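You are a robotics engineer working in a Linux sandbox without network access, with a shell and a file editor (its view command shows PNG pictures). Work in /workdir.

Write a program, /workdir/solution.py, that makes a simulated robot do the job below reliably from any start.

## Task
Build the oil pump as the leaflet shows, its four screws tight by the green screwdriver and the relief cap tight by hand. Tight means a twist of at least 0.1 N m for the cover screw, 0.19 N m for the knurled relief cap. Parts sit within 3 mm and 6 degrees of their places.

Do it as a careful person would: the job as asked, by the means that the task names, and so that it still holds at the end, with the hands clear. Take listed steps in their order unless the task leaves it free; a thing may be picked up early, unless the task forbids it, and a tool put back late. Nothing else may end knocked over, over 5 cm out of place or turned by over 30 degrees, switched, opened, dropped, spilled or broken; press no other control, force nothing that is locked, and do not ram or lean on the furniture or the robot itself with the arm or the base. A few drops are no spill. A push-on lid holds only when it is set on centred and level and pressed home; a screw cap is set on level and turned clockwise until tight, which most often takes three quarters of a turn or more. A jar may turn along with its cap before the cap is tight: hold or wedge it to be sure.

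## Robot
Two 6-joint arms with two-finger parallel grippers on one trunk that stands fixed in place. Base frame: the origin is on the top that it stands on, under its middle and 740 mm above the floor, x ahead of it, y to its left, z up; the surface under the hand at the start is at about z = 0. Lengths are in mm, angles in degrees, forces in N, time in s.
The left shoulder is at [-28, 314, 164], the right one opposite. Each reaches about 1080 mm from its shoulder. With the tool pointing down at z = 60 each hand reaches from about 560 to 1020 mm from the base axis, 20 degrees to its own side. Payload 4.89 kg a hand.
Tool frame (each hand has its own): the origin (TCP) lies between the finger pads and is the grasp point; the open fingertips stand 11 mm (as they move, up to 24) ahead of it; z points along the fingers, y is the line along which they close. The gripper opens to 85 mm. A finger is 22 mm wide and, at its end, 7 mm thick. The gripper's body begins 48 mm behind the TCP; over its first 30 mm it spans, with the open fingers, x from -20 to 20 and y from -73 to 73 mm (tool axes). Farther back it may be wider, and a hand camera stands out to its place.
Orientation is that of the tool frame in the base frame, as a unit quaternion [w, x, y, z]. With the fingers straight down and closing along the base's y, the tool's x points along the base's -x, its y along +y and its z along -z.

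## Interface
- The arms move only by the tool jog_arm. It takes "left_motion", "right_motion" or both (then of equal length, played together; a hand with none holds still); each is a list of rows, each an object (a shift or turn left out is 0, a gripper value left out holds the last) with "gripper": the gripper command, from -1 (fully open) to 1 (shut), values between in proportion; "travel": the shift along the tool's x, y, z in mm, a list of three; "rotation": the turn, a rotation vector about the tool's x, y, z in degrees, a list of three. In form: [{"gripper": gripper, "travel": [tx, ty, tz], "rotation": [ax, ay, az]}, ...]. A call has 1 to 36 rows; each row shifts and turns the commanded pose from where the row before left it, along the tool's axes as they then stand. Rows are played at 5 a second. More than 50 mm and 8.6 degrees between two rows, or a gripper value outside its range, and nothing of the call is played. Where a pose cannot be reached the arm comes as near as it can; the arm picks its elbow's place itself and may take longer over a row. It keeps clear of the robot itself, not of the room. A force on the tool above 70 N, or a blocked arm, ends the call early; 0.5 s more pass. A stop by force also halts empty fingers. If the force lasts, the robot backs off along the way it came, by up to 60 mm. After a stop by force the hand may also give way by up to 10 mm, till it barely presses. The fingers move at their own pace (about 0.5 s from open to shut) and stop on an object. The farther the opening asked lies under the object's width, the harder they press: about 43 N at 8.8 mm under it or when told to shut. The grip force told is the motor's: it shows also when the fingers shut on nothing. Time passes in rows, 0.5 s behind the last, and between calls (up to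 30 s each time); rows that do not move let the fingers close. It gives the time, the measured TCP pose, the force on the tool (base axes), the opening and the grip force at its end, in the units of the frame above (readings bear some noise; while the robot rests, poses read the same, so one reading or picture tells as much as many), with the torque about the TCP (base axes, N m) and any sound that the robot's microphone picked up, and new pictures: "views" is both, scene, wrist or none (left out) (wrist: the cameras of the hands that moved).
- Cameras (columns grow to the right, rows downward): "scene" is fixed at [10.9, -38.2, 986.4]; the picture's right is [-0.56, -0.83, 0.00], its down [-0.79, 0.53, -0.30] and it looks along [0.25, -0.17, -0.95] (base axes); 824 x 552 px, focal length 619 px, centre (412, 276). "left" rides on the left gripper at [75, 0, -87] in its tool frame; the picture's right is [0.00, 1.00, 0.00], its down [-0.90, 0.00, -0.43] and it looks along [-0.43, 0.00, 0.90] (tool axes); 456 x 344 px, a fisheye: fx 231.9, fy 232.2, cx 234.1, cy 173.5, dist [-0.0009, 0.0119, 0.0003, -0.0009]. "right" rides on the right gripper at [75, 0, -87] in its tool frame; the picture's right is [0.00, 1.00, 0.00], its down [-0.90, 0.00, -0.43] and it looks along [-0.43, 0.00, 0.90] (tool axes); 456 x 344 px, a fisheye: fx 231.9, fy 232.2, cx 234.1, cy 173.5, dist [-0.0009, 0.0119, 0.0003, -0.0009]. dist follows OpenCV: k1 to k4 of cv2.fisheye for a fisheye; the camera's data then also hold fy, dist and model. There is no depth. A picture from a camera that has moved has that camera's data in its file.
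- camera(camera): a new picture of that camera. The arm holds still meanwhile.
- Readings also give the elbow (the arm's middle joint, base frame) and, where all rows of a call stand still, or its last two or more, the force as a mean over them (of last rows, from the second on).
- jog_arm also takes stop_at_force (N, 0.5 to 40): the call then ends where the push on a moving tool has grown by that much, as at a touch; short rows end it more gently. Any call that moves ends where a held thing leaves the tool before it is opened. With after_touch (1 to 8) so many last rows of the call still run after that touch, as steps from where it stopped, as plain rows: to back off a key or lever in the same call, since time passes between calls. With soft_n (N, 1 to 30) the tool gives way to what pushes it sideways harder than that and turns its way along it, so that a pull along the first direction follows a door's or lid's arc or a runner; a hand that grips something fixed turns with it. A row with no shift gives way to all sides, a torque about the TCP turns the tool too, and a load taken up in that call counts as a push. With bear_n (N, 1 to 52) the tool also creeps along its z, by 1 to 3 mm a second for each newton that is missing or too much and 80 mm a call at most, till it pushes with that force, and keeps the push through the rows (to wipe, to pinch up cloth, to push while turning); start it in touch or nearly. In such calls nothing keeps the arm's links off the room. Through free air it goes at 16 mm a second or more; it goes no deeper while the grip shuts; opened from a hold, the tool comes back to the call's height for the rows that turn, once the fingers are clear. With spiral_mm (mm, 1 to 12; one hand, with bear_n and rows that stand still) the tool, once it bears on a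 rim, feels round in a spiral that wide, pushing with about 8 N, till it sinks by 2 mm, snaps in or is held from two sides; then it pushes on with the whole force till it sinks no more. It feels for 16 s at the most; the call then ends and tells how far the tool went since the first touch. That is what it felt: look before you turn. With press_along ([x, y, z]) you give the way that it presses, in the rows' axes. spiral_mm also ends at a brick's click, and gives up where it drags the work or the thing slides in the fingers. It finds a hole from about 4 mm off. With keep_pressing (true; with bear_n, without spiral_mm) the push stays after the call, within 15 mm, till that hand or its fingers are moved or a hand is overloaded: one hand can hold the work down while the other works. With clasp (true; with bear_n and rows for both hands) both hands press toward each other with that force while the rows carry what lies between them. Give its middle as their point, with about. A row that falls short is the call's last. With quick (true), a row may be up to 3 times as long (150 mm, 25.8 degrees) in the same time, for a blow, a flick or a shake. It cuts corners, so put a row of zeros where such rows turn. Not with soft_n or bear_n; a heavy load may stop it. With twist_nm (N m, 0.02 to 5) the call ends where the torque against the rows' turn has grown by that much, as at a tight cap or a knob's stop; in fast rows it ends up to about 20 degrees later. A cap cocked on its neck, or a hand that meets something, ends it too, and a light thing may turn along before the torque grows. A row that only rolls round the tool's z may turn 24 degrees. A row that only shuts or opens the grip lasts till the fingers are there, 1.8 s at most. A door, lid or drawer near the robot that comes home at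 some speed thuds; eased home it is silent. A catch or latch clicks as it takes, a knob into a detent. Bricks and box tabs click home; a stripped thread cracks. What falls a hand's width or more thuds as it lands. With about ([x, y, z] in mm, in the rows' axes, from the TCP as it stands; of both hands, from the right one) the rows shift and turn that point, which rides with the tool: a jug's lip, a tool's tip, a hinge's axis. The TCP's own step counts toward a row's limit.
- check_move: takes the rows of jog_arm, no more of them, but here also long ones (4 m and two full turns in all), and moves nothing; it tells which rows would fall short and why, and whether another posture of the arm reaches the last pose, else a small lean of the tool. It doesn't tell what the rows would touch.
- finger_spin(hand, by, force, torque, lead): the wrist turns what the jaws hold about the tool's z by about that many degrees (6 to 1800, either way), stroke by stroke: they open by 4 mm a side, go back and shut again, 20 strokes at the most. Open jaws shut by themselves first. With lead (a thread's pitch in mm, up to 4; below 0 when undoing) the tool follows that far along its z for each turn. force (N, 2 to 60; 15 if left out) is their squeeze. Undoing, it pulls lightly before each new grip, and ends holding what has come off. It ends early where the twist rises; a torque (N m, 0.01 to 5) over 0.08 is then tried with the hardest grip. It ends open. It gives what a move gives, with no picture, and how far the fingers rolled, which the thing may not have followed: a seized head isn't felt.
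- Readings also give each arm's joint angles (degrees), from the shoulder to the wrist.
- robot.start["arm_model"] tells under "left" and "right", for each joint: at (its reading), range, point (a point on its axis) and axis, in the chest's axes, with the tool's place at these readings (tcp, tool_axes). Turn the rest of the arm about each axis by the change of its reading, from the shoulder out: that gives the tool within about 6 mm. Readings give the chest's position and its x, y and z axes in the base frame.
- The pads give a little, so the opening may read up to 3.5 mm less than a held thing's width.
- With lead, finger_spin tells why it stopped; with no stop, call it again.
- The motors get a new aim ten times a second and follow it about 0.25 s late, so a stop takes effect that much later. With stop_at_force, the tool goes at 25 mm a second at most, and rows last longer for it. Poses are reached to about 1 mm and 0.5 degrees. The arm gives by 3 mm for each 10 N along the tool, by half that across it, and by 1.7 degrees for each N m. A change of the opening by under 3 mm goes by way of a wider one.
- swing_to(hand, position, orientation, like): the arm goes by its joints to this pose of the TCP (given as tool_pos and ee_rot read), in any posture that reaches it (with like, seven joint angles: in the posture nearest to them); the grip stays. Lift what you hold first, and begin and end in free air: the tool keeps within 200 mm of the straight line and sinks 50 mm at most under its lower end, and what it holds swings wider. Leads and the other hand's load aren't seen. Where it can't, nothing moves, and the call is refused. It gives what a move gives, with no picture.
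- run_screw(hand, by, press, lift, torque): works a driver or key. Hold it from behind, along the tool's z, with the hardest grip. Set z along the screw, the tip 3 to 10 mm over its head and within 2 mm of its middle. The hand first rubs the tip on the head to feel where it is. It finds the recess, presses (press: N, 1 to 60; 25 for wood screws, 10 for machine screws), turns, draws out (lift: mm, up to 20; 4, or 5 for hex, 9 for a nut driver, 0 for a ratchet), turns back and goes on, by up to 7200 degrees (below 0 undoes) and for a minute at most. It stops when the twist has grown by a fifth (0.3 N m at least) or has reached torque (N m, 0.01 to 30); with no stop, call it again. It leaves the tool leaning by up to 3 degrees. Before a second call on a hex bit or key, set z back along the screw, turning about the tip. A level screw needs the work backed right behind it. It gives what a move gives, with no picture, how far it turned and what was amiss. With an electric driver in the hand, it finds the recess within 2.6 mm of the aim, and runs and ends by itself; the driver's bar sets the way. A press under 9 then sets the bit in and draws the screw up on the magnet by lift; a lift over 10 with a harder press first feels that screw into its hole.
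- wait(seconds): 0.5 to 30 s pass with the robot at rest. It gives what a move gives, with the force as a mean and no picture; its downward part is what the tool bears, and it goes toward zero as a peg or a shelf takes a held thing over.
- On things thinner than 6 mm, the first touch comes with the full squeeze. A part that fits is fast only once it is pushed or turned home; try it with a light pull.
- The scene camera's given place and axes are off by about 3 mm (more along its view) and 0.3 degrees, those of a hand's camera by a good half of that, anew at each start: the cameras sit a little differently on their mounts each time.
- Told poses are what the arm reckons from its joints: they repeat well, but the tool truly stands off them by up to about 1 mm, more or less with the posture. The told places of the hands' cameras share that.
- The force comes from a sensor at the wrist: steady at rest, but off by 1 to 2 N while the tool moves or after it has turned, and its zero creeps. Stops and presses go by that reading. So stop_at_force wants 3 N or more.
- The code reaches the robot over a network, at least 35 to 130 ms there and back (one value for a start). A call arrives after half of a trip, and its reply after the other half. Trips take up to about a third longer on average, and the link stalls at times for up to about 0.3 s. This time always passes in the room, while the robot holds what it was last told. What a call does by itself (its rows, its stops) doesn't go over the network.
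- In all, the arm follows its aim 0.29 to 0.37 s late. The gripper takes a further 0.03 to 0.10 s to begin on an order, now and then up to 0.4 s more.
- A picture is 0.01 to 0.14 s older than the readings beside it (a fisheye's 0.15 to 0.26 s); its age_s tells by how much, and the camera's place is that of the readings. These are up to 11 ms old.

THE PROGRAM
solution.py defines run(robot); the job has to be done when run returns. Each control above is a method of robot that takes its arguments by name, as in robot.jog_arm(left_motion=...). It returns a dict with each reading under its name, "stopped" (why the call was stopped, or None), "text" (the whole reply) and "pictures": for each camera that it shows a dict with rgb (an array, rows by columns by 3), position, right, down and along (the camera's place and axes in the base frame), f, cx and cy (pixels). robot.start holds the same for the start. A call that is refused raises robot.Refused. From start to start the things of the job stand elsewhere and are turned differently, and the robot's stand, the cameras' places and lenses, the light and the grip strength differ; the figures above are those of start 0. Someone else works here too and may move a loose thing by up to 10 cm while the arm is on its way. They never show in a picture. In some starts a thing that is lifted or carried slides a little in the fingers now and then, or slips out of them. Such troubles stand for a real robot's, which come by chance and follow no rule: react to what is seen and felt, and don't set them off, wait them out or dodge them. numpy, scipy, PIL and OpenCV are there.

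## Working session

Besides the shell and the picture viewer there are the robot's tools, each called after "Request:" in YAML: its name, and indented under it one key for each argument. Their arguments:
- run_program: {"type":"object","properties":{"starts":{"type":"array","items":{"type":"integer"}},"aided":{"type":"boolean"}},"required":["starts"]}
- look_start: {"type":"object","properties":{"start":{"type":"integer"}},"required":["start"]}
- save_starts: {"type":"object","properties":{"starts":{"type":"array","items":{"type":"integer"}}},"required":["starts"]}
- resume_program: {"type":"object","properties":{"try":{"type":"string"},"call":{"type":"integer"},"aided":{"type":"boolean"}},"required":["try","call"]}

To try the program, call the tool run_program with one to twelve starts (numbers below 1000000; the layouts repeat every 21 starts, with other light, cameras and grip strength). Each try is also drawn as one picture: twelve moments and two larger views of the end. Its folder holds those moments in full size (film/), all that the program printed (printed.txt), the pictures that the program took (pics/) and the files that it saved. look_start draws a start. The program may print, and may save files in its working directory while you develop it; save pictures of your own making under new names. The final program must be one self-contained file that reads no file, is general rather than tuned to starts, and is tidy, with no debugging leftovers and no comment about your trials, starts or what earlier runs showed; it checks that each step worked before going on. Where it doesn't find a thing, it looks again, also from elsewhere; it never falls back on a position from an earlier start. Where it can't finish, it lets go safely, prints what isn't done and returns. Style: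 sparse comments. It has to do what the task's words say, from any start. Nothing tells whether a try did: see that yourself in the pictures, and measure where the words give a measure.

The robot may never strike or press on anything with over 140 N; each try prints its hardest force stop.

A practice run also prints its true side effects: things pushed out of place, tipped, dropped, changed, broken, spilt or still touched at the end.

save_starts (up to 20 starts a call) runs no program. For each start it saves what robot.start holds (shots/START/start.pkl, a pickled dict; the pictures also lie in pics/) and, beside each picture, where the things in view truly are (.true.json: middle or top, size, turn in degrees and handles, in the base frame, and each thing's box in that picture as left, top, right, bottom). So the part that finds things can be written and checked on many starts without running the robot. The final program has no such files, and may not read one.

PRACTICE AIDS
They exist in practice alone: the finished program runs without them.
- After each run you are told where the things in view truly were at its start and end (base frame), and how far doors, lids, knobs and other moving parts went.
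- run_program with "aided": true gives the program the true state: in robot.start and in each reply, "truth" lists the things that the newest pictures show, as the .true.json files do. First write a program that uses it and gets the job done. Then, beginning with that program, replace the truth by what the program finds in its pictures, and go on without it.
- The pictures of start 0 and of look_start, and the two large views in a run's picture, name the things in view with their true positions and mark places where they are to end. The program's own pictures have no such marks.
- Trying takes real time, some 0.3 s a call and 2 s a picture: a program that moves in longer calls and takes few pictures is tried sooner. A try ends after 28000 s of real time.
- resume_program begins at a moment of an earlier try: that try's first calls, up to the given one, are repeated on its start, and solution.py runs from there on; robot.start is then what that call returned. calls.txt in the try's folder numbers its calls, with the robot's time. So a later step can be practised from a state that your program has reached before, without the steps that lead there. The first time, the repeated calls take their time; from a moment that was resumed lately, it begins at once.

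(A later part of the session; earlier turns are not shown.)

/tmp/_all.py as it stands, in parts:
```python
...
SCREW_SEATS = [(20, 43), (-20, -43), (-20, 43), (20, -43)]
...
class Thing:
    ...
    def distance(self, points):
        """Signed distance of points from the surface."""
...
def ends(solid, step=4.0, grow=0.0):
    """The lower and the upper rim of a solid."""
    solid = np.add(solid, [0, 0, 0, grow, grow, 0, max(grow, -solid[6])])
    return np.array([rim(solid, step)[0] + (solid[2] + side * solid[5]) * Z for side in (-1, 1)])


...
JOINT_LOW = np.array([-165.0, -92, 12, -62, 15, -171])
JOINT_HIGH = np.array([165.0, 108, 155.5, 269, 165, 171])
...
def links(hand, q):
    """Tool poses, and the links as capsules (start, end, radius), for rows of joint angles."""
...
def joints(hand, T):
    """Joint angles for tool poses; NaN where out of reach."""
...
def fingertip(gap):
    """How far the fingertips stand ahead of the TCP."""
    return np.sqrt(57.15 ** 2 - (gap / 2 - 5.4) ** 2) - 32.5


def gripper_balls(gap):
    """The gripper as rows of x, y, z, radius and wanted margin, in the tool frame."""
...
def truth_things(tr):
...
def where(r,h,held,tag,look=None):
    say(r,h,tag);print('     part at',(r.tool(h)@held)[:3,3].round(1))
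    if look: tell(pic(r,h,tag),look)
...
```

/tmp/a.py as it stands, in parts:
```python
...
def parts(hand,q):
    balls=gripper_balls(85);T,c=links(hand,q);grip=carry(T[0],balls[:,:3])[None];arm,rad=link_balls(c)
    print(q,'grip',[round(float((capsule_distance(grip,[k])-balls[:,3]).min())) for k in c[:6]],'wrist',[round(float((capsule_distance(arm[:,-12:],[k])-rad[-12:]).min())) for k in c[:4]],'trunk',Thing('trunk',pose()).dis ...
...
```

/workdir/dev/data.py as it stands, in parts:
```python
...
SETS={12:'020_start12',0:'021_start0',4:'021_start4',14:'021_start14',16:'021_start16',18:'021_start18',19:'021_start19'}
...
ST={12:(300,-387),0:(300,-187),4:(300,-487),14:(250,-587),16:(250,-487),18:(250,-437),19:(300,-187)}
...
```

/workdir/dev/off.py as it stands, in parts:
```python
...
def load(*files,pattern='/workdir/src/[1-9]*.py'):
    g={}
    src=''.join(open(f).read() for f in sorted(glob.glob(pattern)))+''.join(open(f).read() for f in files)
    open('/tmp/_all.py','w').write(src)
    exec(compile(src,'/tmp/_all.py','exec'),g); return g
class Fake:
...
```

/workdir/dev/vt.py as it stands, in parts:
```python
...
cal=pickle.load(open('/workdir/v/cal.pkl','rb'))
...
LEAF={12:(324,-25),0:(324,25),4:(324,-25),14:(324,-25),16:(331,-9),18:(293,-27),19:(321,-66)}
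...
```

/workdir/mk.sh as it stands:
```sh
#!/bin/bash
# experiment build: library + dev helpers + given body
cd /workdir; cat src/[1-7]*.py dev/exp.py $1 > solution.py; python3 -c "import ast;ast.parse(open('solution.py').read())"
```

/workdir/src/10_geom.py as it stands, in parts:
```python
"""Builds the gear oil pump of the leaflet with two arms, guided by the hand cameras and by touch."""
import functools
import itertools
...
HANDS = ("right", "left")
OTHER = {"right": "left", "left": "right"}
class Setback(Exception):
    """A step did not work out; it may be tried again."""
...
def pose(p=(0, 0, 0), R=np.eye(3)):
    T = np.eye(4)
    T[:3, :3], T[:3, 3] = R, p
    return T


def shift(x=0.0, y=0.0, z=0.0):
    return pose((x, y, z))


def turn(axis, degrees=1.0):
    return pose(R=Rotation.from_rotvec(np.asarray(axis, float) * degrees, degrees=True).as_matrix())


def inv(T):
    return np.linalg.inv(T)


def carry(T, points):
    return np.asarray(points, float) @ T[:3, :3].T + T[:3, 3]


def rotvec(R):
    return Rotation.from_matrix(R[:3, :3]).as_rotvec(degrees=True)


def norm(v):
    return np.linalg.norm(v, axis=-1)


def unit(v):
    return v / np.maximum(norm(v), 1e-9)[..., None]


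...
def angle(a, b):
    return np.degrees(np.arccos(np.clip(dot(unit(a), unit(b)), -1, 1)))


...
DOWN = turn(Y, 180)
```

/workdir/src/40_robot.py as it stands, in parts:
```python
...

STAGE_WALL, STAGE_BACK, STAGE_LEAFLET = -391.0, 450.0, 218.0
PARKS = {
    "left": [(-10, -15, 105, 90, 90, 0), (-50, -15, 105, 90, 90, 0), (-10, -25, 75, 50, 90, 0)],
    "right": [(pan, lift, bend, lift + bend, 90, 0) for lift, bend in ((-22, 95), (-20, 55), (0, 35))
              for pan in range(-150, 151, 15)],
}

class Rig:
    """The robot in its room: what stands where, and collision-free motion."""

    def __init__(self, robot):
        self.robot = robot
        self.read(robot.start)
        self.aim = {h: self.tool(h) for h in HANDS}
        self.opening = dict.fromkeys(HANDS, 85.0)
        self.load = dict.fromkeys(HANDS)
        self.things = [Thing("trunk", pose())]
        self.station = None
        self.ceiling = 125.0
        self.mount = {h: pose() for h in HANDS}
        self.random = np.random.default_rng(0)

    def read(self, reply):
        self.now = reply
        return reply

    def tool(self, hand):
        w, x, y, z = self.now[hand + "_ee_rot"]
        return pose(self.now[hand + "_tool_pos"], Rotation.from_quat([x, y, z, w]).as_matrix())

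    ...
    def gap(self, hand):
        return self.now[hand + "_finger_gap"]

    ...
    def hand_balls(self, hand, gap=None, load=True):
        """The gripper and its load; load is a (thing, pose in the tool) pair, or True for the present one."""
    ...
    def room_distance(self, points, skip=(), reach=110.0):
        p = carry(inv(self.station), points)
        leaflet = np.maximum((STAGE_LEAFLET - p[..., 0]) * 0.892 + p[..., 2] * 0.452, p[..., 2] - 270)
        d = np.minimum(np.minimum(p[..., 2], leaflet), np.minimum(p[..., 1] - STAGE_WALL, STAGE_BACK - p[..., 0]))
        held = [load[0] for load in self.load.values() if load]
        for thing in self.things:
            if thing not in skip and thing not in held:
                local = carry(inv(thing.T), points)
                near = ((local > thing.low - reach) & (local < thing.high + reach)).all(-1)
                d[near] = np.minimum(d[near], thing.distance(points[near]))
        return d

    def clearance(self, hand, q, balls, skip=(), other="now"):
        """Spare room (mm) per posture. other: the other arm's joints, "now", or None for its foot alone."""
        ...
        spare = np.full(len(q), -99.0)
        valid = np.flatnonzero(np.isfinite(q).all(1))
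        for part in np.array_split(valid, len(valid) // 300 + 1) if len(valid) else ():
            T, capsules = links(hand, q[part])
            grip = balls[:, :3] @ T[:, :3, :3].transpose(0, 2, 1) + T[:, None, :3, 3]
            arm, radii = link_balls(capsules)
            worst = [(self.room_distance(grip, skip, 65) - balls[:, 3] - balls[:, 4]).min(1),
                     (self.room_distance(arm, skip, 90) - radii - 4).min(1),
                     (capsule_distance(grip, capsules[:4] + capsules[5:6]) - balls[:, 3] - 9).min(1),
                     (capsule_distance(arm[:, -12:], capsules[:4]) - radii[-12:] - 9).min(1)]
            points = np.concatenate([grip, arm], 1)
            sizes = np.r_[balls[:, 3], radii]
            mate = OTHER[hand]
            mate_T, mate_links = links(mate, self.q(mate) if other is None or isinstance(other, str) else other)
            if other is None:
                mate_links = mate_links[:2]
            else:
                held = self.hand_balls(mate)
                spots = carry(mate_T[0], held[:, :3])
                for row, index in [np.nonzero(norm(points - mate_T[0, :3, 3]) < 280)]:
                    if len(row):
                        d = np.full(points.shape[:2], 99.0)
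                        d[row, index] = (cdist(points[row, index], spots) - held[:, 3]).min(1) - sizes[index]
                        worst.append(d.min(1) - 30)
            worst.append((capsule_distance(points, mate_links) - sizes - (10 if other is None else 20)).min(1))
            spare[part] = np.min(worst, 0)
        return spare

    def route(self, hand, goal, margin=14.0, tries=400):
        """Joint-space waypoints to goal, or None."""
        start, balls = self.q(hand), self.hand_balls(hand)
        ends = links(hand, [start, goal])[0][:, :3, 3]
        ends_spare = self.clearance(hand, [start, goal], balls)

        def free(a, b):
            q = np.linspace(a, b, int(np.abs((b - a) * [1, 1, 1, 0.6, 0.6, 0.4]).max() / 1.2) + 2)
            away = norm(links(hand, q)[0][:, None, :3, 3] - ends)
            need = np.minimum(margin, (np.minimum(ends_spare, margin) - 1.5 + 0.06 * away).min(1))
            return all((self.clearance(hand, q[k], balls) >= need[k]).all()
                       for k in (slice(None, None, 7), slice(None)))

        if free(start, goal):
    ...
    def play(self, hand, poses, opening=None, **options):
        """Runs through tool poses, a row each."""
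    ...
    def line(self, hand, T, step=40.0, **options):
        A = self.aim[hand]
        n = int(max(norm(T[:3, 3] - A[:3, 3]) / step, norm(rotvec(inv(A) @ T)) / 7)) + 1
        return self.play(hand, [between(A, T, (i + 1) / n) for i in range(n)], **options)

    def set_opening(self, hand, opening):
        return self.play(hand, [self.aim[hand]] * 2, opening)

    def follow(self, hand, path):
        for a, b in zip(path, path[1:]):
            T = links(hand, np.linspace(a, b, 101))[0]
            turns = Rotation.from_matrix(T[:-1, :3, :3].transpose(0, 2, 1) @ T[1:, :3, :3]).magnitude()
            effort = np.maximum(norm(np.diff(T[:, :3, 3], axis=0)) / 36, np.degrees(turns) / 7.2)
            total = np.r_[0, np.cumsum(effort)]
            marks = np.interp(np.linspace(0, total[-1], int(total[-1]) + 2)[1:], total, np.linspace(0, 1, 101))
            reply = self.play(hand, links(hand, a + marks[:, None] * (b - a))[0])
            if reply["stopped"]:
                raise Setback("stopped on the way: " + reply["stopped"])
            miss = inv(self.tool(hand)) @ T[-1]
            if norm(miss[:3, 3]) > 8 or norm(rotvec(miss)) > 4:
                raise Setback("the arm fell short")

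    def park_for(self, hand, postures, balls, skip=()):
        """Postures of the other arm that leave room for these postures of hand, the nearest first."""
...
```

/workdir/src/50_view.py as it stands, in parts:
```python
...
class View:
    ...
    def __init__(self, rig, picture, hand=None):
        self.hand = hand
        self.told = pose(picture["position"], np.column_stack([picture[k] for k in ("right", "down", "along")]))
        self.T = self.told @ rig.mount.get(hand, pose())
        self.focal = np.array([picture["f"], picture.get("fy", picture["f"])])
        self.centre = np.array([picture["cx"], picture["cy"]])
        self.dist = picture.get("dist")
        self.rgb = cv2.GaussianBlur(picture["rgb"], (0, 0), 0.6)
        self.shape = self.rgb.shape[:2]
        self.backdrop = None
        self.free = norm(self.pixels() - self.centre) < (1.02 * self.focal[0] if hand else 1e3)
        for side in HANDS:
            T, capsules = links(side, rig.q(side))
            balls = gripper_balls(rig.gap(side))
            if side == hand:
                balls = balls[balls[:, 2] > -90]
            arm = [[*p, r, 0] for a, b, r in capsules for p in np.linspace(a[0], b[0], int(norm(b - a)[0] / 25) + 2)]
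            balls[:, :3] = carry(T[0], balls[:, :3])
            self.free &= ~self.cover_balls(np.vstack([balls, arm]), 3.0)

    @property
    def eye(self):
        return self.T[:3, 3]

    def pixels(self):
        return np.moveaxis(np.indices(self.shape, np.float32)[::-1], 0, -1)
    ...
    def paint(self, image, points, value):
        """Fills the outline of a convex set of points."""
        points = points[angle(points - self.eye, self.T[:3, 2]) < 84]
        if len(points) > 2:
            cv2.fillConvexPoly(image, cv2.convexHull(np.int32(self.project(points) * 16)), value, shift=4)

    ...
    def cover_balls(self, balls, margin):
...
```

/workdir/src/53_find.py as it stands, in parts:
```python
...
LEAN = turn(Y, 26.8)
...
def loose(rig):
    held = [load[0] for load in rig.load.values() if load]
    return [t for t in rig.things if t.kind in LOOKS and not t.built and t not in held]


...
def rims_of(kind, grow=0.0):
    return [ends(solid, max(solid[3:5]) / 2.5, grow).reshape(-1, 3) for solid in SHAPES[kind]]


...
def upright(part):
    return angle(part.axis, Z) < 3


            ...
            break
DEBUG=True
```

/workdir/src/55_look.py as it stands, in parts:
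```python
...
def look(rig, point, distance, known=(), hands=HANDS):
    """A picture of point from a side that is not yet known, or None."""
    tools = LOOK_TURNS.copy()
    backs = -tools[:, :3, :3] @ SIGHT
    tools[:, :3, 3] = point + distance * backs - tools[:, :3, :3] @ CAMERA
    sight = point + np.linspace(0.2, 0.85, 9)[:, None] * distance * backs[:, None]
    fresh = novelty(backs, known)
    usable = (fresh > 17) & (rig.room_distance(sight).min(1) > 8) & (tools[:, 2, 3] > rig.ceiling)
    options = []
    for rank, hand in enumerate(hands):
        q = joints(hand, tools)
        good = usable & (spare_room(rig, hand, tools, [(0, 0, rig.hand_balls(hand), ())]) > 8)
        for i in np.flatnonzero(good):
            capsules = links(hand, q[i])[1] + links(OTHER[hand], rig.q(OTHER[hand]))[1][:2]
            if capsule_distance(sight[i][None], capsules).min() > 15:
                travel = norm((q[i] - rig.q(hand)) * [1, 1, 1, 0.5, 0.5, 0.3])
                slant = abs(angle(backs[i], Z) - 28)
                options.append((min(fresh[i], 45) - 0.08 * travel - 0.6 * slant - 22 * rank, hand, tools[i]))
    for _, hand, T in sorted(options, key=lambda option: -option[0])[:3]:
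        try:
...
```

```bash
cd /workdir; python3 - <<'E'
p='/workdir/src/40_robot.py';s=open(p).read()
s=s.replace('STAGE_WALL, STAGE_BACK, STAGE_LEAFLET = -391.0, 450.0, 218.0','STAGE_WALL, STAGE_BACK = -391.0, 450.0\nCRUISE = 72.0')
s=s.replace('''        leaflet = np.maximum((STAGE_LEAFLET - p[..., 0]) * 0.892 + p[..., 2] * 0.452, p[..., 2] - 270)
        d = np.minimum(np.minimum(p[..., 2], leaflet), np.minimum(p[..., 1] - STAGE_WALL, STAGE_BACK - p[..., 0]))
''','''        d = np.minimum(p[..., 2], np.minimum(p[..., 1] - STAGE_WALL, STAGE_BACK - p[..., 0]))
''')
s=s.replace('- balls[:, 3] - 9).min(1),','- balls[:, 3] - 9 - 6.5 * balls[:, 4]).min(1),')
s=s.replace('''        self.ceiling = 125.0
''','''        self.balked = {h: [] for h in HANDS}
''')
s=s.replace('''            spare[part] = np.min(worst, 0)
''','''            worst += [(norm(q[part] - bad) - 7) * 3 for bad in self.balked[hand]]
            spare[part] = np.min(worst, 0)
''')
s=s.replace('''        ends = links(hand, [start, goal])[0][:, :3, 3]
        ends_spare = self.clearance(hand, [start, goal], balls)
''','''        ends = links(hand, [start, goal])[0]
        ends_spare, ends_height = self.clearance(hand, [start, goal], balls), height(ends, balls)
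''')
s=s.replace('''            away = norm(links(hand, q)[0][:, None, :3, 3] - ends)
            need = np.minimum(margin, (np.minimum(ends_spare, margin) - 1.5 + 0.06 * away).min(1))
''','''            T = links(hand, q)[0]
            away = norm(T[:, None, :3, 3] - ends[:, :3, 3])
            if (height(T, balls) < np.minimum(CRUISE, (ends_height - 3 + 0.2 * away).min(1))).any():
                return False
            need = np.minimum(margin, (np.minimum(ends_spare, margin) - 1.5 + 0.06 * away).min(1))
''')
s=s.replace('''class Rig:''','''def height(T, balls):
    """How high the lowest of the balls stands, for each tool pose."""
    return (T[..., 2, :3] @ balls[:, :3].T - balls[:, 3]).min(-1) + T[..., 2, 3]


class Rig:''')
s=s.replace('''            reply = self.play(hand, links(hand, a + marks[:, None] * (b - a))[0])
            if reply["stopped"]:
                raise Setback("stopped on the way: " + reply["stopped"])
            miss = inv(self.tool(hand)) @ T[-1]
            if norm(miss[:3, 3]) > 8 or norm(rotvec(miss)) > 4:
                raise Setback("the arm fell short")
''','''            self.run_to(hand, links(hand, a + marks[:, None] * (b - a))[0])
            if not self.reached(hand, T[-1], 8):
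                left = b - self.q(hand)
                self.balked[hand].append(self.q(hand) + 9 * unit(left) if norm(left) > 9 else b + 3 * unit(left))
                return False
        return True
''')
s=s.replace('''    def set_opening(''','''    def run_to(self, hand, poses, **options):
        reply = self.play(hand, poses, **options)
        if reply["stopped"]:
            raise Setback("stopped on the way: " + reply["stopped"])

    def glide(self, hand, T, step=20.0, **options):
        """A straight move that has to arrive."""
        reply = self.line(hand, T, step, **options)
        if reply["stopped"] or not self.reached(hand, T, 4):
            raise Setback("a straight move ended early: " + (reply["stopped"] or "out of reach"))

    def reached(self, hand, T, slack):
        miss = inv(self.tool(hand)) @ T
        return norm(miss[:3, 3]) < slack and norm(rotvec(miss)) < slack / 2

    def set_opening(''')
a=s.index('    def go(')
s=s[:a]+'''    def travel(self, hand, goal, tries):
        for _ in range(4):
            path = self.route(hand, goal, tries=tries) if self.clearance(hand, goal, self.hand_balls(hand))[0] > -6 else None
            if path is None:
                break
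            if self.follow(hand, path):
                return True
        return False

    def go(self, hand, T, then=(), skip=()):
        """Moves through free air to T; the other arm makes way for it and for the poses that follow."""
        postures = joints(hand, np.array([T, *then]))
        if not np.isfinite(postures).all():
            raise Setback("out of reach")
        mate = OTHER[hand]
        for park in itertools.islice(self.park_for(hand, postures, self.hand_balls(hand), skip), 5):
            if norm(park - self.q(mate)) > 1 and not self.travel(mate, park, 120):
                self.park(hand)
                if not self.travel(mate, park, 300):
                    continue
            if self.travel(hand, postures[0], 250):
                return
        raise Setback("no free way")

    def park(self, hand):
        parks = np.array(PARKS[hand], float)
        parks = parks[self.clearance(hand, parks, self.hand_balls(hand)) > 15]
        return any(self.travel(hand, q, 150) for q in sorted(parks, key=lambda q: norm((q - self.q(hand))[:3]))[:3])
'''
open(p,'w').write(s)
p='/workdir/src/55_look.py';s=open(p).read()
s=s.replace('(tools[:, 2, 3] > rig.ceiling)','(height(tools, gripper_balls(85)) > CRUISE)')
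open(p,'w').write(s)
p='/workdir/src/50_view.py';s=open(p).read()
s=s.replace('''            balls = gripper_balls(rig.gap(side))
''','''            balls = rig.hand_balls(side)
''').replace('''            self.free &= ~self.cover_balls(np.vstack([balls, arm]), 3.0)
''','''            self.free &= ~self.cover_balls(np.vstack([balls, arm]), 3.0)
            if rig.load[side]:
                hidden = np.zeros(self.shape, np.uint8)
                for outline in rims_of(rig.load[side][0].kind, 3.0):
                    self.paint(hidden, carry(T[0] @ rig.load[side][1], outline), 1)
                self.free &= hidden == 0
''').replace('balls = rig.hand_balls(side)','balls = rig.hand_balls(side, load=None)')
open(p,'w').write(s)
E
cat > src/45_grasp.py <<'E'


# ---------------------------------------------------------------- grasps

PLATES = ("housing", "cover")
# Where a part can be held: width, height of upright fingertips, highest middle of a leaning grip, and cost.
HOLDS = {
    "dowel": [(8, 22, 33, 0)], "bush": [(25, 13.5, 16, 0)], "screw": [(11, 32, 38, 0), (6, 14, 20, 6)],
    "drive": [(12, 46, 58, 0), (12, 36, 44, 3), (37, 14, 20, 7)], "idler": [(12, 35, 43, 0), (37, 14, 20, 7)],
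    "piston": [(14, 12, 17, 0), (14, 6, 11, 5)], "spring": [(13, 14, 20, 0), (13, 6, 13, 5)],
    "cap": [(32, 16, 30, 0), (32, 27, 32, 2)], "housing": [(58, 4, 13, 0), (58, 10, 15, 1)],
    "cover": [(58, 3, 9, 0), (58, 7, 10, 2)],
}
Move = collections.namedtuple("Move", "cost part hand width opening pick place")


def grip_pose(width, anchor, pitch, across=0.0, bite=6.0):
    """The tool on a part's axis at anchor, leaning by pitch; the axis crosses the pads bite behind their tips."""
    return shift(z=anchor) @ turn(Y, pitch) @ DOWN @ shift(x=across, z=bite - fingertip(width))


@functools.cache
def grips(kind):
    """Groups of (cost, width, tool poses in the part's frame), the surest first."""
    groups = []
    for width, tips, highest, cost in HOLDS[kind]:
        for lean in (0, 12, 24, 36) + (() if kind in PLATES else (48, 60, 72, 85)):
            s, c = np.sin(np.radians(lean)), np.cos(np.radians(lean))
            anchor, pitches = min(tips + 6 * c + 11 * s, highest), {lean, -lean}
            if kind in PLATES:
                for off in (0, 14, 28, 40):
                    poses = [shift(y=y) @ turn(Z, 90) @ grip_pose(width, anchor, p) for p in pitches for y in {off, -off}]
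                    groups.append((cost + lean / 12 + off / 14, width, poses))
                if kind == "housing":
                    poses = [shift(x, y) @ turn(Z, 90) @ grip_pose(12, anchor, p)
                             for p in pitches for x in (-23, 23) for y in (-16, 16)]
                    groups.append((cost + lean / 12 + 8, 12, poses))
            else:
                groups.append((cost + lean / 12, width, [grip_pose(width, anchor, p) for p in pitches]))
                if lean > 30:
                    poses = [grip_pose(width, anchor, p, np.sign(p) * 8 * c ** 0.5, 2.5) for p in pitches]
                    groups.append((cost + lean / 12 + 1.5, width, poses))

    def fits(G, width):
        balls = gripper_balls(width + 3)
        return (Thing(kind, pose()).distance(carry(G, balls[:, :3])) > balls[:, 3]).all() or width == 12 and kind in PLATES

    groups = [(cost, width, np.array([G for G in poses if fits(G, width)])) for cost, width, poses in groups]
    return sorted((group for group in groups if len(group[2])), key=lambda group: group[0])


def spins(kind):
    return np.array([turn(Z, a) for a in range(0, 360, 180 if kind in PLATES else 15)])


def raised(T, balls, level=CRUISE + 6):
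    """Tool poses lifted straight up until the hand is clear of the loose parts."""
    T = np.array(T)
    T[..., 2, 3] += np.maximum(level - height(T, balls), 10)
    return T


def spare_room(rig, hand, checks):
    """The least clearance per candidate over checks of (tool poses, balls, things to skip)."""
    spare = np.full(len(checks[0][0]), 99.0)
    for poses, balls, skip in checks:
        alive = np.flatnonzero(spare > 0)
        if len(alive):
            q = joints(hand, poses[alive])
            travel = np.nan_to_num(np.minimum(q - JOINT_LOW, JOINT_HIGH - q) * [1, 1, 3, 1, 1, 0.5]).min(1) - 2
            q[(travel < 0) | (height(poses[alive], balls) < 0)] = np.nan
            spare[alive] = np.min([spare[alive], travel, rig.clearance(hand, q, balls, skip, None)], 0)
    return spare


def access(rig, hand, poses, width, opening, part, skip=(), rise=70):
    """Clearance for coming to poses with open fingers and for lifting there with shut ones."""
    shut, wide = gripper_balls(width), gripper_balls(opening)
    back = poses @ shift(z=-35)
    return spare_room(rig, hand, [(poses, wide, [part, *skip]), (poses, shut, [part, *skip]),
                                  (poses @ shift(z=-15), wide, [part, *skip]), (back, wide, [part, *skip]),
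                                  (raised(back, wide), wide, [part, *skip]), (shift(z=25) @ poses, shut, [part, *skip]),
                                  (shift(z=rise) @ poses, shut, [part, *skip])])


def plan_move(rig, part, goals, limit=99.0, skip=(), hands=HANDS):
    """The surest way to take the part to one of the goals in a single grasp, or None."""
    best, turns = None, spins(part.kind)
    for cost, width, group in grips(part.kind):
        if cost > limit or best and cost >= best.cost:
            break
        for hand, grip in itertools.product(hands, group):
            picks, places = part.T @ turns @ grip, (np.array(goals)[:, None] @ turns @ grip).reshape(-1, 4, 4)
            picks = picks[(picks[:, 2, 2] < -0.2) & ((np.abs(picks[:, 2, 1]) < 0.14) | upright(part))]
            for spare, penalty in ((16, 0), (9, 1), (6, 3)) if len(picks) else ():
                take = access(rig, hand, picks, width, width + spare, part, skip, CRUISE + 6)
                if take.max() > (2.5 if spare == 16 else 0.8):
                    break
            else:
                continue
            put = access(rig, hand, places, width, width + 7, part, skip)
            if put.max() > 0.3:
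                q, ease = joints(hand, picks), np.array([1, 1, 1, 0.5, 0.5, 0.3]) / 400
                costs = np.where(take > 0.8, 3 / (1 + np.abs(take)) + norm((q - rig.q(hand)) * ease), 99)
                i = costs.argmin()
                more = np.where(put > 0.3, 2 / (1 + np.abs(put)) + norm((joints(hand, places) - q[i]) * ease), 99)
                total = cost + penalty + costs[i] + more.min() + 0.3 * (hand == "left")
                if best is None or total < best.cost:
                    best = Move(total, part, hand, width, width + spare, picks[i], places[more.argmin()] @ inv(grip))
                    best = best._replace(place=(best.place, grip))
    return best
E
sed -i 's/^import functools/import collections\nimport copy\nimport functools/' src/10_geom.py
sed -i 's/spare_room(rig, hand, tools, \[(0, 0, rig.hand_balls(hand), ())\])/spare_room(rig, hand, [(tools, rig.hand_balls(hand), ())])/' src/55_look.py
sed -i 's/^DEBUG=True//; /if DEBUG/d' src/53_find.py
cat > dev/t_plan.py <<'E'
import sys;sys.path.insert(0,'/workdir/dev')
from vt import *
A={**{n:(300,-187) for n in (0,1,3,6,7,9,10,11,13,15,19)},**{n:(300,-487) for n in(2,4,5,17)},8:(300,-587),**ST}
SEQ=[('dowel',(0,45,16.5),16.5),('dowel',(0,-45,16.5),16.5),('housing',(0,0,28),30),('drive',(0,16,17.5),17.5),('idler',(0,-16,17.5),17.5),('cover',(0,0,46),47.5),('bush',(0,16,47),47),('bush',(0,-16,47),47)]+[('screw',(*xy,27.3),28) for xy in SCREW_SEATS]+[('piston',(0,-92,22),46),('spring',(0,-92,44),44),('cap',(0,-92,44.5),44.5)]
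def scene(n):
    f=Fake(n);r=Rig(f);r.station=shift(*A[n])
    r.things+=[Thing(k,r.station) for k in('base','gear rack','pin rack','neighbour')]
    L=LEAF.get(n,(321,-20));r.things+=[Thing('leaflet',r.station@shift(L[0]-96.5,L[1])@LEAN),Thing('leaflet',r.station@shift(227.5,525)@LEAN)]
    if n in SETS: r.things+=[Thing(k,shift(*(A[n]-cal[n][0][:2,3]))@T) for k,T in pickle.load(open(f'/workdir/v/found{n}.pkl','rb'))]
    else:
        r.things+=truth_things(f.start['truth'])
        if not any(t.kind=='driver' for t in r.things): r.things.append(Thing('driver',r.station@shift(140,-340,3)@turn(Z,90)@turn(Y,86.5)))
    return r
if __name__=='__main__':
  for n in map(int,sys.argv[1:]):
    r=scene(n);out=[];t0=time.time()
    for kind,xyz,rel in SEQ:
        c=[t for t in loose(r) if t.kind==kind]
        if not c: continue
        ms=[(plan_move(r,t,[r.station@shift(*xyz[:2],rel)]),t) for t in c]
        m,t=min(ms,key=lambda m:m[0].cost if m[0] else 999)
        if m is None or m.cost>2.6 : out.append('%s%s %s'%(kind,'' if upright(t) else '(%d)'%angle(t.axis,Z),'NONE' if m is None else '%s c%.1f w%d/%d p%d'%(m.hand[0],m.cost,m.width,m.opening,angle(m.place[1][:3,2],-Z))))
        t.T=r.station@shift(*xyz);t.built=True
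    print(n,round(time.time()-t0),out,flush=True)
E
export OMP_NUM_THREADS=1; python3 dev/t_plan.py 0 1 2 3 4 5 6 7 8 9 > /tmp/o1 2>&1 & python3 dev/t_plan.py 10 11 12 13 14 15 16 17 18 19; wait; cat /tmp/o1
```

```text
10 29 ['housing r c4.9 w58/67 p0', 'bush r c6.0 w25/41 p35', 'bush r c6.0 w25/41 p35', 'screw r c5.3 w11/27 p36', 'screw r c5.6 w11/27 p35']
11 25 ['bush r c5.8 w25/41 p35', 'bush r c6.0 w25/41 p35', 'screw r c5.3 w11/27 p35', 'screw r c5.3 w11/27 p36']
12 18 ['idler(120) NONE', 'bush r c6.1 w25/41 p35', 'bush r c6.1 w25/41 p35', 'screw r c5.2 w11/27 p35', 'piston NONE']
13 29 ['bush r c5.8 w25/41 p35', 'bush r c6.0 w25/41 p36', 'screw r c5.3 w11/27 p36', 'screw r c5.4 w11/27 p36']
14 21 ['housing r c3.0 w58/74 p11', 'drive(107) NONE', 'cover r c2.8 w58/67 p0', 'bush r c5.8 w25/41 p35', 'bush r c5.9 w25/41 p35', 'screw r c5.2 w11/27 p35']
15 29 ['cover r c3.4 w58/74 p0', 'bush r c5.9 w25/41 p36', 'bush r c6.0 w25/41 p36', 'screw r c5.4 w11/27 p35', 'screw r c5.3 w11/27 p36']
16 30 ['housing r c4.2 w58/74 p24', 'drive(68) NONE', 'cover r c5.1 w58/67 p12', 'bush r c5.9 w25/41 p35', 'bush r c6.1 w25/41 p35', 'screw r c5.1 w11/27 p35', 'screw r c5.2 w11/27 p35', 'screw r c5.3 w11/27 p35']
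17 10 ['idler(41) r c4.5 w12/21 p23', 'bush r c6.0 w25/41 p35', 'bush l c6.2 w25/41 p35']
18 31 ['housing l c3.5 w58/74 p24', 'cover l c6.4 w58/67 p12', 'bush r c5.9 w25/41 p35', 'bush r c6.1 w25/41 p35', 'screw r c5.3 w11/27 p35', 'screw r c5.3 w11/27 p35', 'screw r c5.4 w11/27 p35', 'screw r c5.3 w11/27 p35', 'piston(90) NONE']
19 30 ['idler(120) NONE', 'bush r c5.9 w25/41 p35', 'bush r c5.9 w25/41 p35', 'screw r c5.3 w11/27 p36', 'screw r c5.4 w11/27 p36', 'piston l c3.9 w14/30 p24']
0 28 ['drive(76) NONE', 'bush r c5.8 w25/41 p35', 'bush r c5.8 w25/41 p35', 'screw r c5.4 w11/27 p35', 'piston(90) NONE']
1 30 ['housing r c9.2 w12/28 p0', 'bush r c5.9 w25/41 p35', 'bush r c6.0 w25/41 p35', 'screw r c5.4 w11/27 p35', 'screw r c5.5 w11/27 p36']
2 19 ['bush r c5.9 w25/41 p35', 'bush r c6.0 w25/41 p35', 'screw r c5.3 w11/27 p35', 'piston r c3.3 w14/30 p23']
3 23 ['bush r c5.9 w25/41 p35', 'bush r c5.9 w25/41 p35', 'screw r c5.3 w11/27 p36', 'piston r c3.5 w14/30 p24']
4 17 ['idler r c2.7 w12/28 p23', 'bush r c5.8 w25/41 p35', 'bush r c6.0 w25/41 p36', 'screw r c5.2 w11/27 p35']
5 17 ['idler(89) NONE', 'bush r c6.0 w25/41 p35', 'bush r c6.0 w25/41 p35', 'screw r c5.3 w11/27 p35', 'screw r c5.4 w11/27 p36']
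6 32 ['bush r c5.9 w25/41 p35', 'bush r c6.0 w25/41 p35', 'screw r c2.9 w11/20 p0', 'screw r c5.2 w11/27 p35']
7 26 ['bush r c5.8 w25/41 p36', 'bush r c6.0 w25/41 p36', 'screw r c5.3 w11/27 p36']
8 9 ['bush r c5.8 w25/41 p35', 'bush r c6.0 w25/41 p35']
9 21 ['bush r c5.9 w25/41 p35', 'bush r c6.0 w25/41 p35', 'screw r c2.9 w11/20 p0']
```

```bash
cd /workdir; python3 - <<'E'
p='/workdir/src/45_grasp.py';s=open(p).read()
s=s.replace("anchor, pitches = min(tips + 6 * c + 11 * s, highest), {lean, -lean}","anchor, pitches = min(tips + 6 * c + 11 * s, max(highest, tips + 6 * c ** 4)), {lean, -lean}")
open(p,'w').write(s)
E
cat > /tmp/a.py <<'E'
import sys;sys.path.insert(0,'/workdir/dev')
from t_plan import *
for k in HOLDS: print(k,[(round(c,1),w,len(G)) for c,w,G in grips(k)][:7],len(grips(k)))
r=scene(13)
for kind,xyz,rel in SEQ:
    c=[t for t in loose(r) if t.kind==kind]
    if not c: continue
    t=c[0];cost,w,G=grips(kind)[0]
    print(kind,cost,access(r,'right',t.T@spins(kind)@G[0],w,w+16,t).max().round(1),access(r,'right',r.station@shift(*xyz[:2],rel)@spins(kind)@G[0],w,w+7,t).round(1)[:12])
    t.T=r.station@shift(*xyz);t.built=True
E
python3 /tmp/a.py
```

```text
dowel [(0.0, 8, 1), (1.0, 8, 2), (2.0, 8, 2), (3.0, 8, 2), (4.0, 8, 2), (4.5, 8, 2), (5.0, 8, 2)] 13
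bush [(0.0, 25, 1), (1.0, 25, 2), (2.0, 25, 2), (3.0, 25, 2), (4.0, 25, 2), (4.5, 25, 2), (5.0, 25, 2)] 13
screw [(0.0, 11, 1), (1.0, 11, 2), (2.0, 11, 2), (3.0, 11, 2), (4.0, 11, 2), (4.5, 11, 2), (5.0, 11, 2)] 19
drive [(0.0, 12, 1), (1.0, 12, 2), (2.0, 12, 2), (3.0, 12, 2), (3.0, 12, 1), (4.0, 12, 2), (4.0, 12, 2)] 39
idler [(0.0, 12, 1), (1.0, 12, 2), (2.0, 12, 2), (3.0, 12, 2), (4.0, 12, 2), (4.5, 12, 2), (5.0, 12, 2)] 26
piston [(0.0, 14, 1), (1.0, 14, 2), (2.0, 14, 2), (3.0, 14, 2), (4.0, 14, 2), (4.5, 14, 2), (5.0, 14, 2)] 26
spring [(0.0, 13, 1), (1.0, 13, 2), (2.0, 13, 2), (3.0, 13, 2), (4.0, 13, 2), (4.5, 13, 2), (5.0, 13, 2)] 26
cap [(0.0, 32, 1), (1.0, 32, 2), (2.0, 32, 2), (2.0, 32, 1), (3.0, 32, 2), (3.0, 32, 2), (4.0, 32, 2)] 26
housing [(0.0, 58, 1), (1.0, 58, 2), (1.0, 58, 2), (1.0, 58, 1), (2.0, 58, 2), (2.0, 58, 4), (2.0, 58, 2)] 40
cover [(0.0, 58, 1), (1.0, 58, 2), (1.0, 58, 2), (2.0, 58, 2), (2.0, 58, 4), (2.0, 58, 2), (2.0, 58, 1)] 32
dowel 0.0 -99.0 [10.5 10.5 10.5 10.5 10.5 10.5 10.5 10.5 10.5 10.5 10.5 10.5]
dowel 0.0 -99.0 [10.5 10.5 10.5 10.5 10.5 10.5 10.5 10.5 10.5 10.5 10.5  7. ]
housing 0.0 4.0 [6.2 6.2]
drive 0.0 34.2 [11.7 10.   8.4  9.3 12.4 14.9 16.8 14.9 12.4  9.3  8.4 10. ]
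idler 0.0 23.3 [3.6 2.7 4.8 5.5 6.5 6.5 6.5 6.5 6.5 5.5 4.8 2.7]
cover 0.0 3.0 [4.7 4.7]
bush 0.0 13.5 [-0.1 -0.3  1.1  2.5  2.5  2.5  2.5  2.5  2.5  2.5  1.1 -0.3]
bush 0.0 13.5 [-4.1 -5.1 -4.6 -0.8  2.5  2.5  2.5  2.5  2.5 -0.8 -4.6 -5.1]
screw 0.0 26.3 [1.7 2.  2.  2.  2.  2.  2.  1.8 1.  0.6 0.7 0.8]
screw 0.0 16.7 [1.7 2.  2.  2.  2.  2.  2.  1.8 1.  0.6 0.7 0.8]
screw 0.0 -31.2 [1.7 0.8 0.7 0.6 1.  1.8 2.  2.  2.  2.  2.  2. ]
screw 0.0 -21.2 [1.7 0.8 0.7 0.6 1.  1.8 2.  2.  2.  2.  2.  2. ]
piston 0.0 -99.0 [6.  6.  6.  6.  6.  6.  6.  6.  6.  6.  6.  1.8]
spring 0.0 -99.0 [6.  6.  6.  6.  6.  6.  6.  6.  6.  6.  6.  1.8]
cap 0.0 16.0 [9.5 9.5 9.5 9.5 9.5 9.5 9.5 9.5 9.5 9.5 9.3 1.8]
```

```bash
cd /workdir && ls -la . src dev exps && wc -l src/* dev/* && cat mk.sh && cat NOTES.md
```

```text
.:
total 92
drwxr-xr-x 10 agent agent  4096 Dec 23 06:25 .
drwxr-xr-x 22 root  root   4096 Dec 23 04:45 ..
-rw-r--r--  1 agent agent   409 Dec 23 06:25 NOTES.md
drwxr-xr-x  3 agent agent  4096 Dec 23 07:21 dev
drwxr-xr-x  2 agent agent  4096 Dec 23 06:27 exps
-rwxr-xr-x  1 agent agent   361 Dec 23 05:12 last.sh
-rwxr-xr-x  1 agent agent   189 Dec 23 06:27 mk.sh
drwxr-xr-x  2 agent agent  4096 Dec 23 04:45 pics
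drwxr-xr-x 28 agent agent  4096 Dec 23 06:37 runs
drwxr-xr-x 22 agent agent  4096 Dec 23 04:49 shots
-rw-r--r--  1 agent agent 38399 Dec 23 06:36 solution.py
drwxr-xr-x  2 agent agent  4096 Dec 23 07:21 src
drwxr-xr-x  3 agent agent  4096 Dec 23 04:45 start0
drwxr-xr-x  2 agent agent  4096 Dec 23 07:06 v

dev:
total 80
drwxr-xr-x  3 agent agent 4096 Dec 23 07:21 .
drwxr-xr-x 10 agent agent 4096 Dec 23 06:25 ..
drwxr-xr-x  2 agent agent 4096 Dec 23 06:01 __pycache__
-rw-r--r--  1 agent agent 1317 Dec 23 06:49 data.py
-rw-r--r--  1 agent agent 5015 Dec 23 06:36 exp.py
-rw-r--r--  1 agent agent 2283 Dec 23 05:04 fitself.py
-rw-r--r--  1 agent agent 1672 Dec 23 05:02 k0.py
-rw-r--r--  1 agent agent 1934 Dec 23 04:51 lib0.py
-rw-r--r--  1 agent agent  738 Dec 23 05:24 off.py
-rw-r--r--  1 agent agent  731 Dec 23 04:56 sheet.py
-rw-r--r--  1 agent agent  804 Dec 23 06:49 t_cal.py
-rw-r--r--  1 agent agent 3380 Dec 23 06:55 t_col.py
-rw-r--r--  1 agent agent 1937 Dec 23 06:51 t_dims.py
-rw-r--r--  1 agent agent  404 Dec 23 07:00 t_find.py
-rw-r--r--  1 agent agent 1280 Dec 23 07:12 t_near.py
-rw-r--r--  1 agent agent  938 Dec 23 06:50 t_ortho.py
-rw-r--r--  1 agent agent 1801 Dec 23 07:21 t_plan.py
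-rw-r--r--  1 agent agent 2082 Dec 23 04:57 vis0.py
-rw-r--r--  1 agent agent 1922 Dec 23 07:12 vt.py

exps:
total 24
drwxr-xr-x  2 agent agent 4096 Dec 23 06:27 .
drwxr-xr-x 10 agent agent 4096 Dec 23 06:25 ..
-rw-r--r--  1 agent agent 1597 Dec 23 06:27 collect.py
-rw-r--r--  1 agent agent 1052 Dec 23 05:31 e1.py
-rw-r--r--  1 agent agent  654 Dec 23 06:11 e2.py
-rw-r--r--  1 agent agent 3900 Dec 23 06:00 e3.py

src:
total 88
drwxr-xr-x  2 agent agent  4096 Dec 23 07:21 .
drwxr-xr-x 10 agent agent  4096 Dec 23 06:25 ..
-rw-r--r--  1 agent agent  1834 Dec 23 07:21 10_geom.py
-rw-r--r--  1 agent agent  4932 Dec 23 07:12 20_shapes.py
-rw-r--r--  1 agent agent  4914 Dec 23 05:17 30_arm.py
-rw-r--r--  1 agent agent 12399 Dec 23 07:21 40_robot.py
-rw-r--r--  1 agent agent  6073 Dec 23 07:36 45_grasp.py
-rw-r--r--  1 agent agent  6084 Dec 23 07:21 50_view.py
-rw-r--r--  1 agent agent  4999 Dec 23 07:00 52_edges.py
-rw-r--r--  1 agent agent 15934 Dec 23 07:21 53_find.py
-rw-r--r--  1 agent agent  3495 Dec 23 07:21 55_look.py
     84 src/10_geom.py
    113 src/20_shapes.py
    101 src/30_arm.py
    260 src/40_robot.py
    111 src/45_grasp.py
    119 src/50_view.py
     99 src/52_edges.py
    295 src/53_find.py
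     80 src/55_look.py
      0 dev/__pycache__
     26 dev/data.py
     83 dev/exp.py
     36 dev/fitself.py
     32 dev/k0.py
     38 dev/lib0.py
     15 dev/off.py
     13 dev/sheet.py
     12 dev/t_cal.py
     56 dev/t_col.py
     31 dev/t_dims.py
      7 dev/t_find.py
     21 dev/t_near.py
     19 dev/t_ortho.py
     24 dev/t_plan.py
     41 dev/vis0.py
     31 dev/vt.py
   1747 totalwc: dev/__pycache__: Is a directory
```

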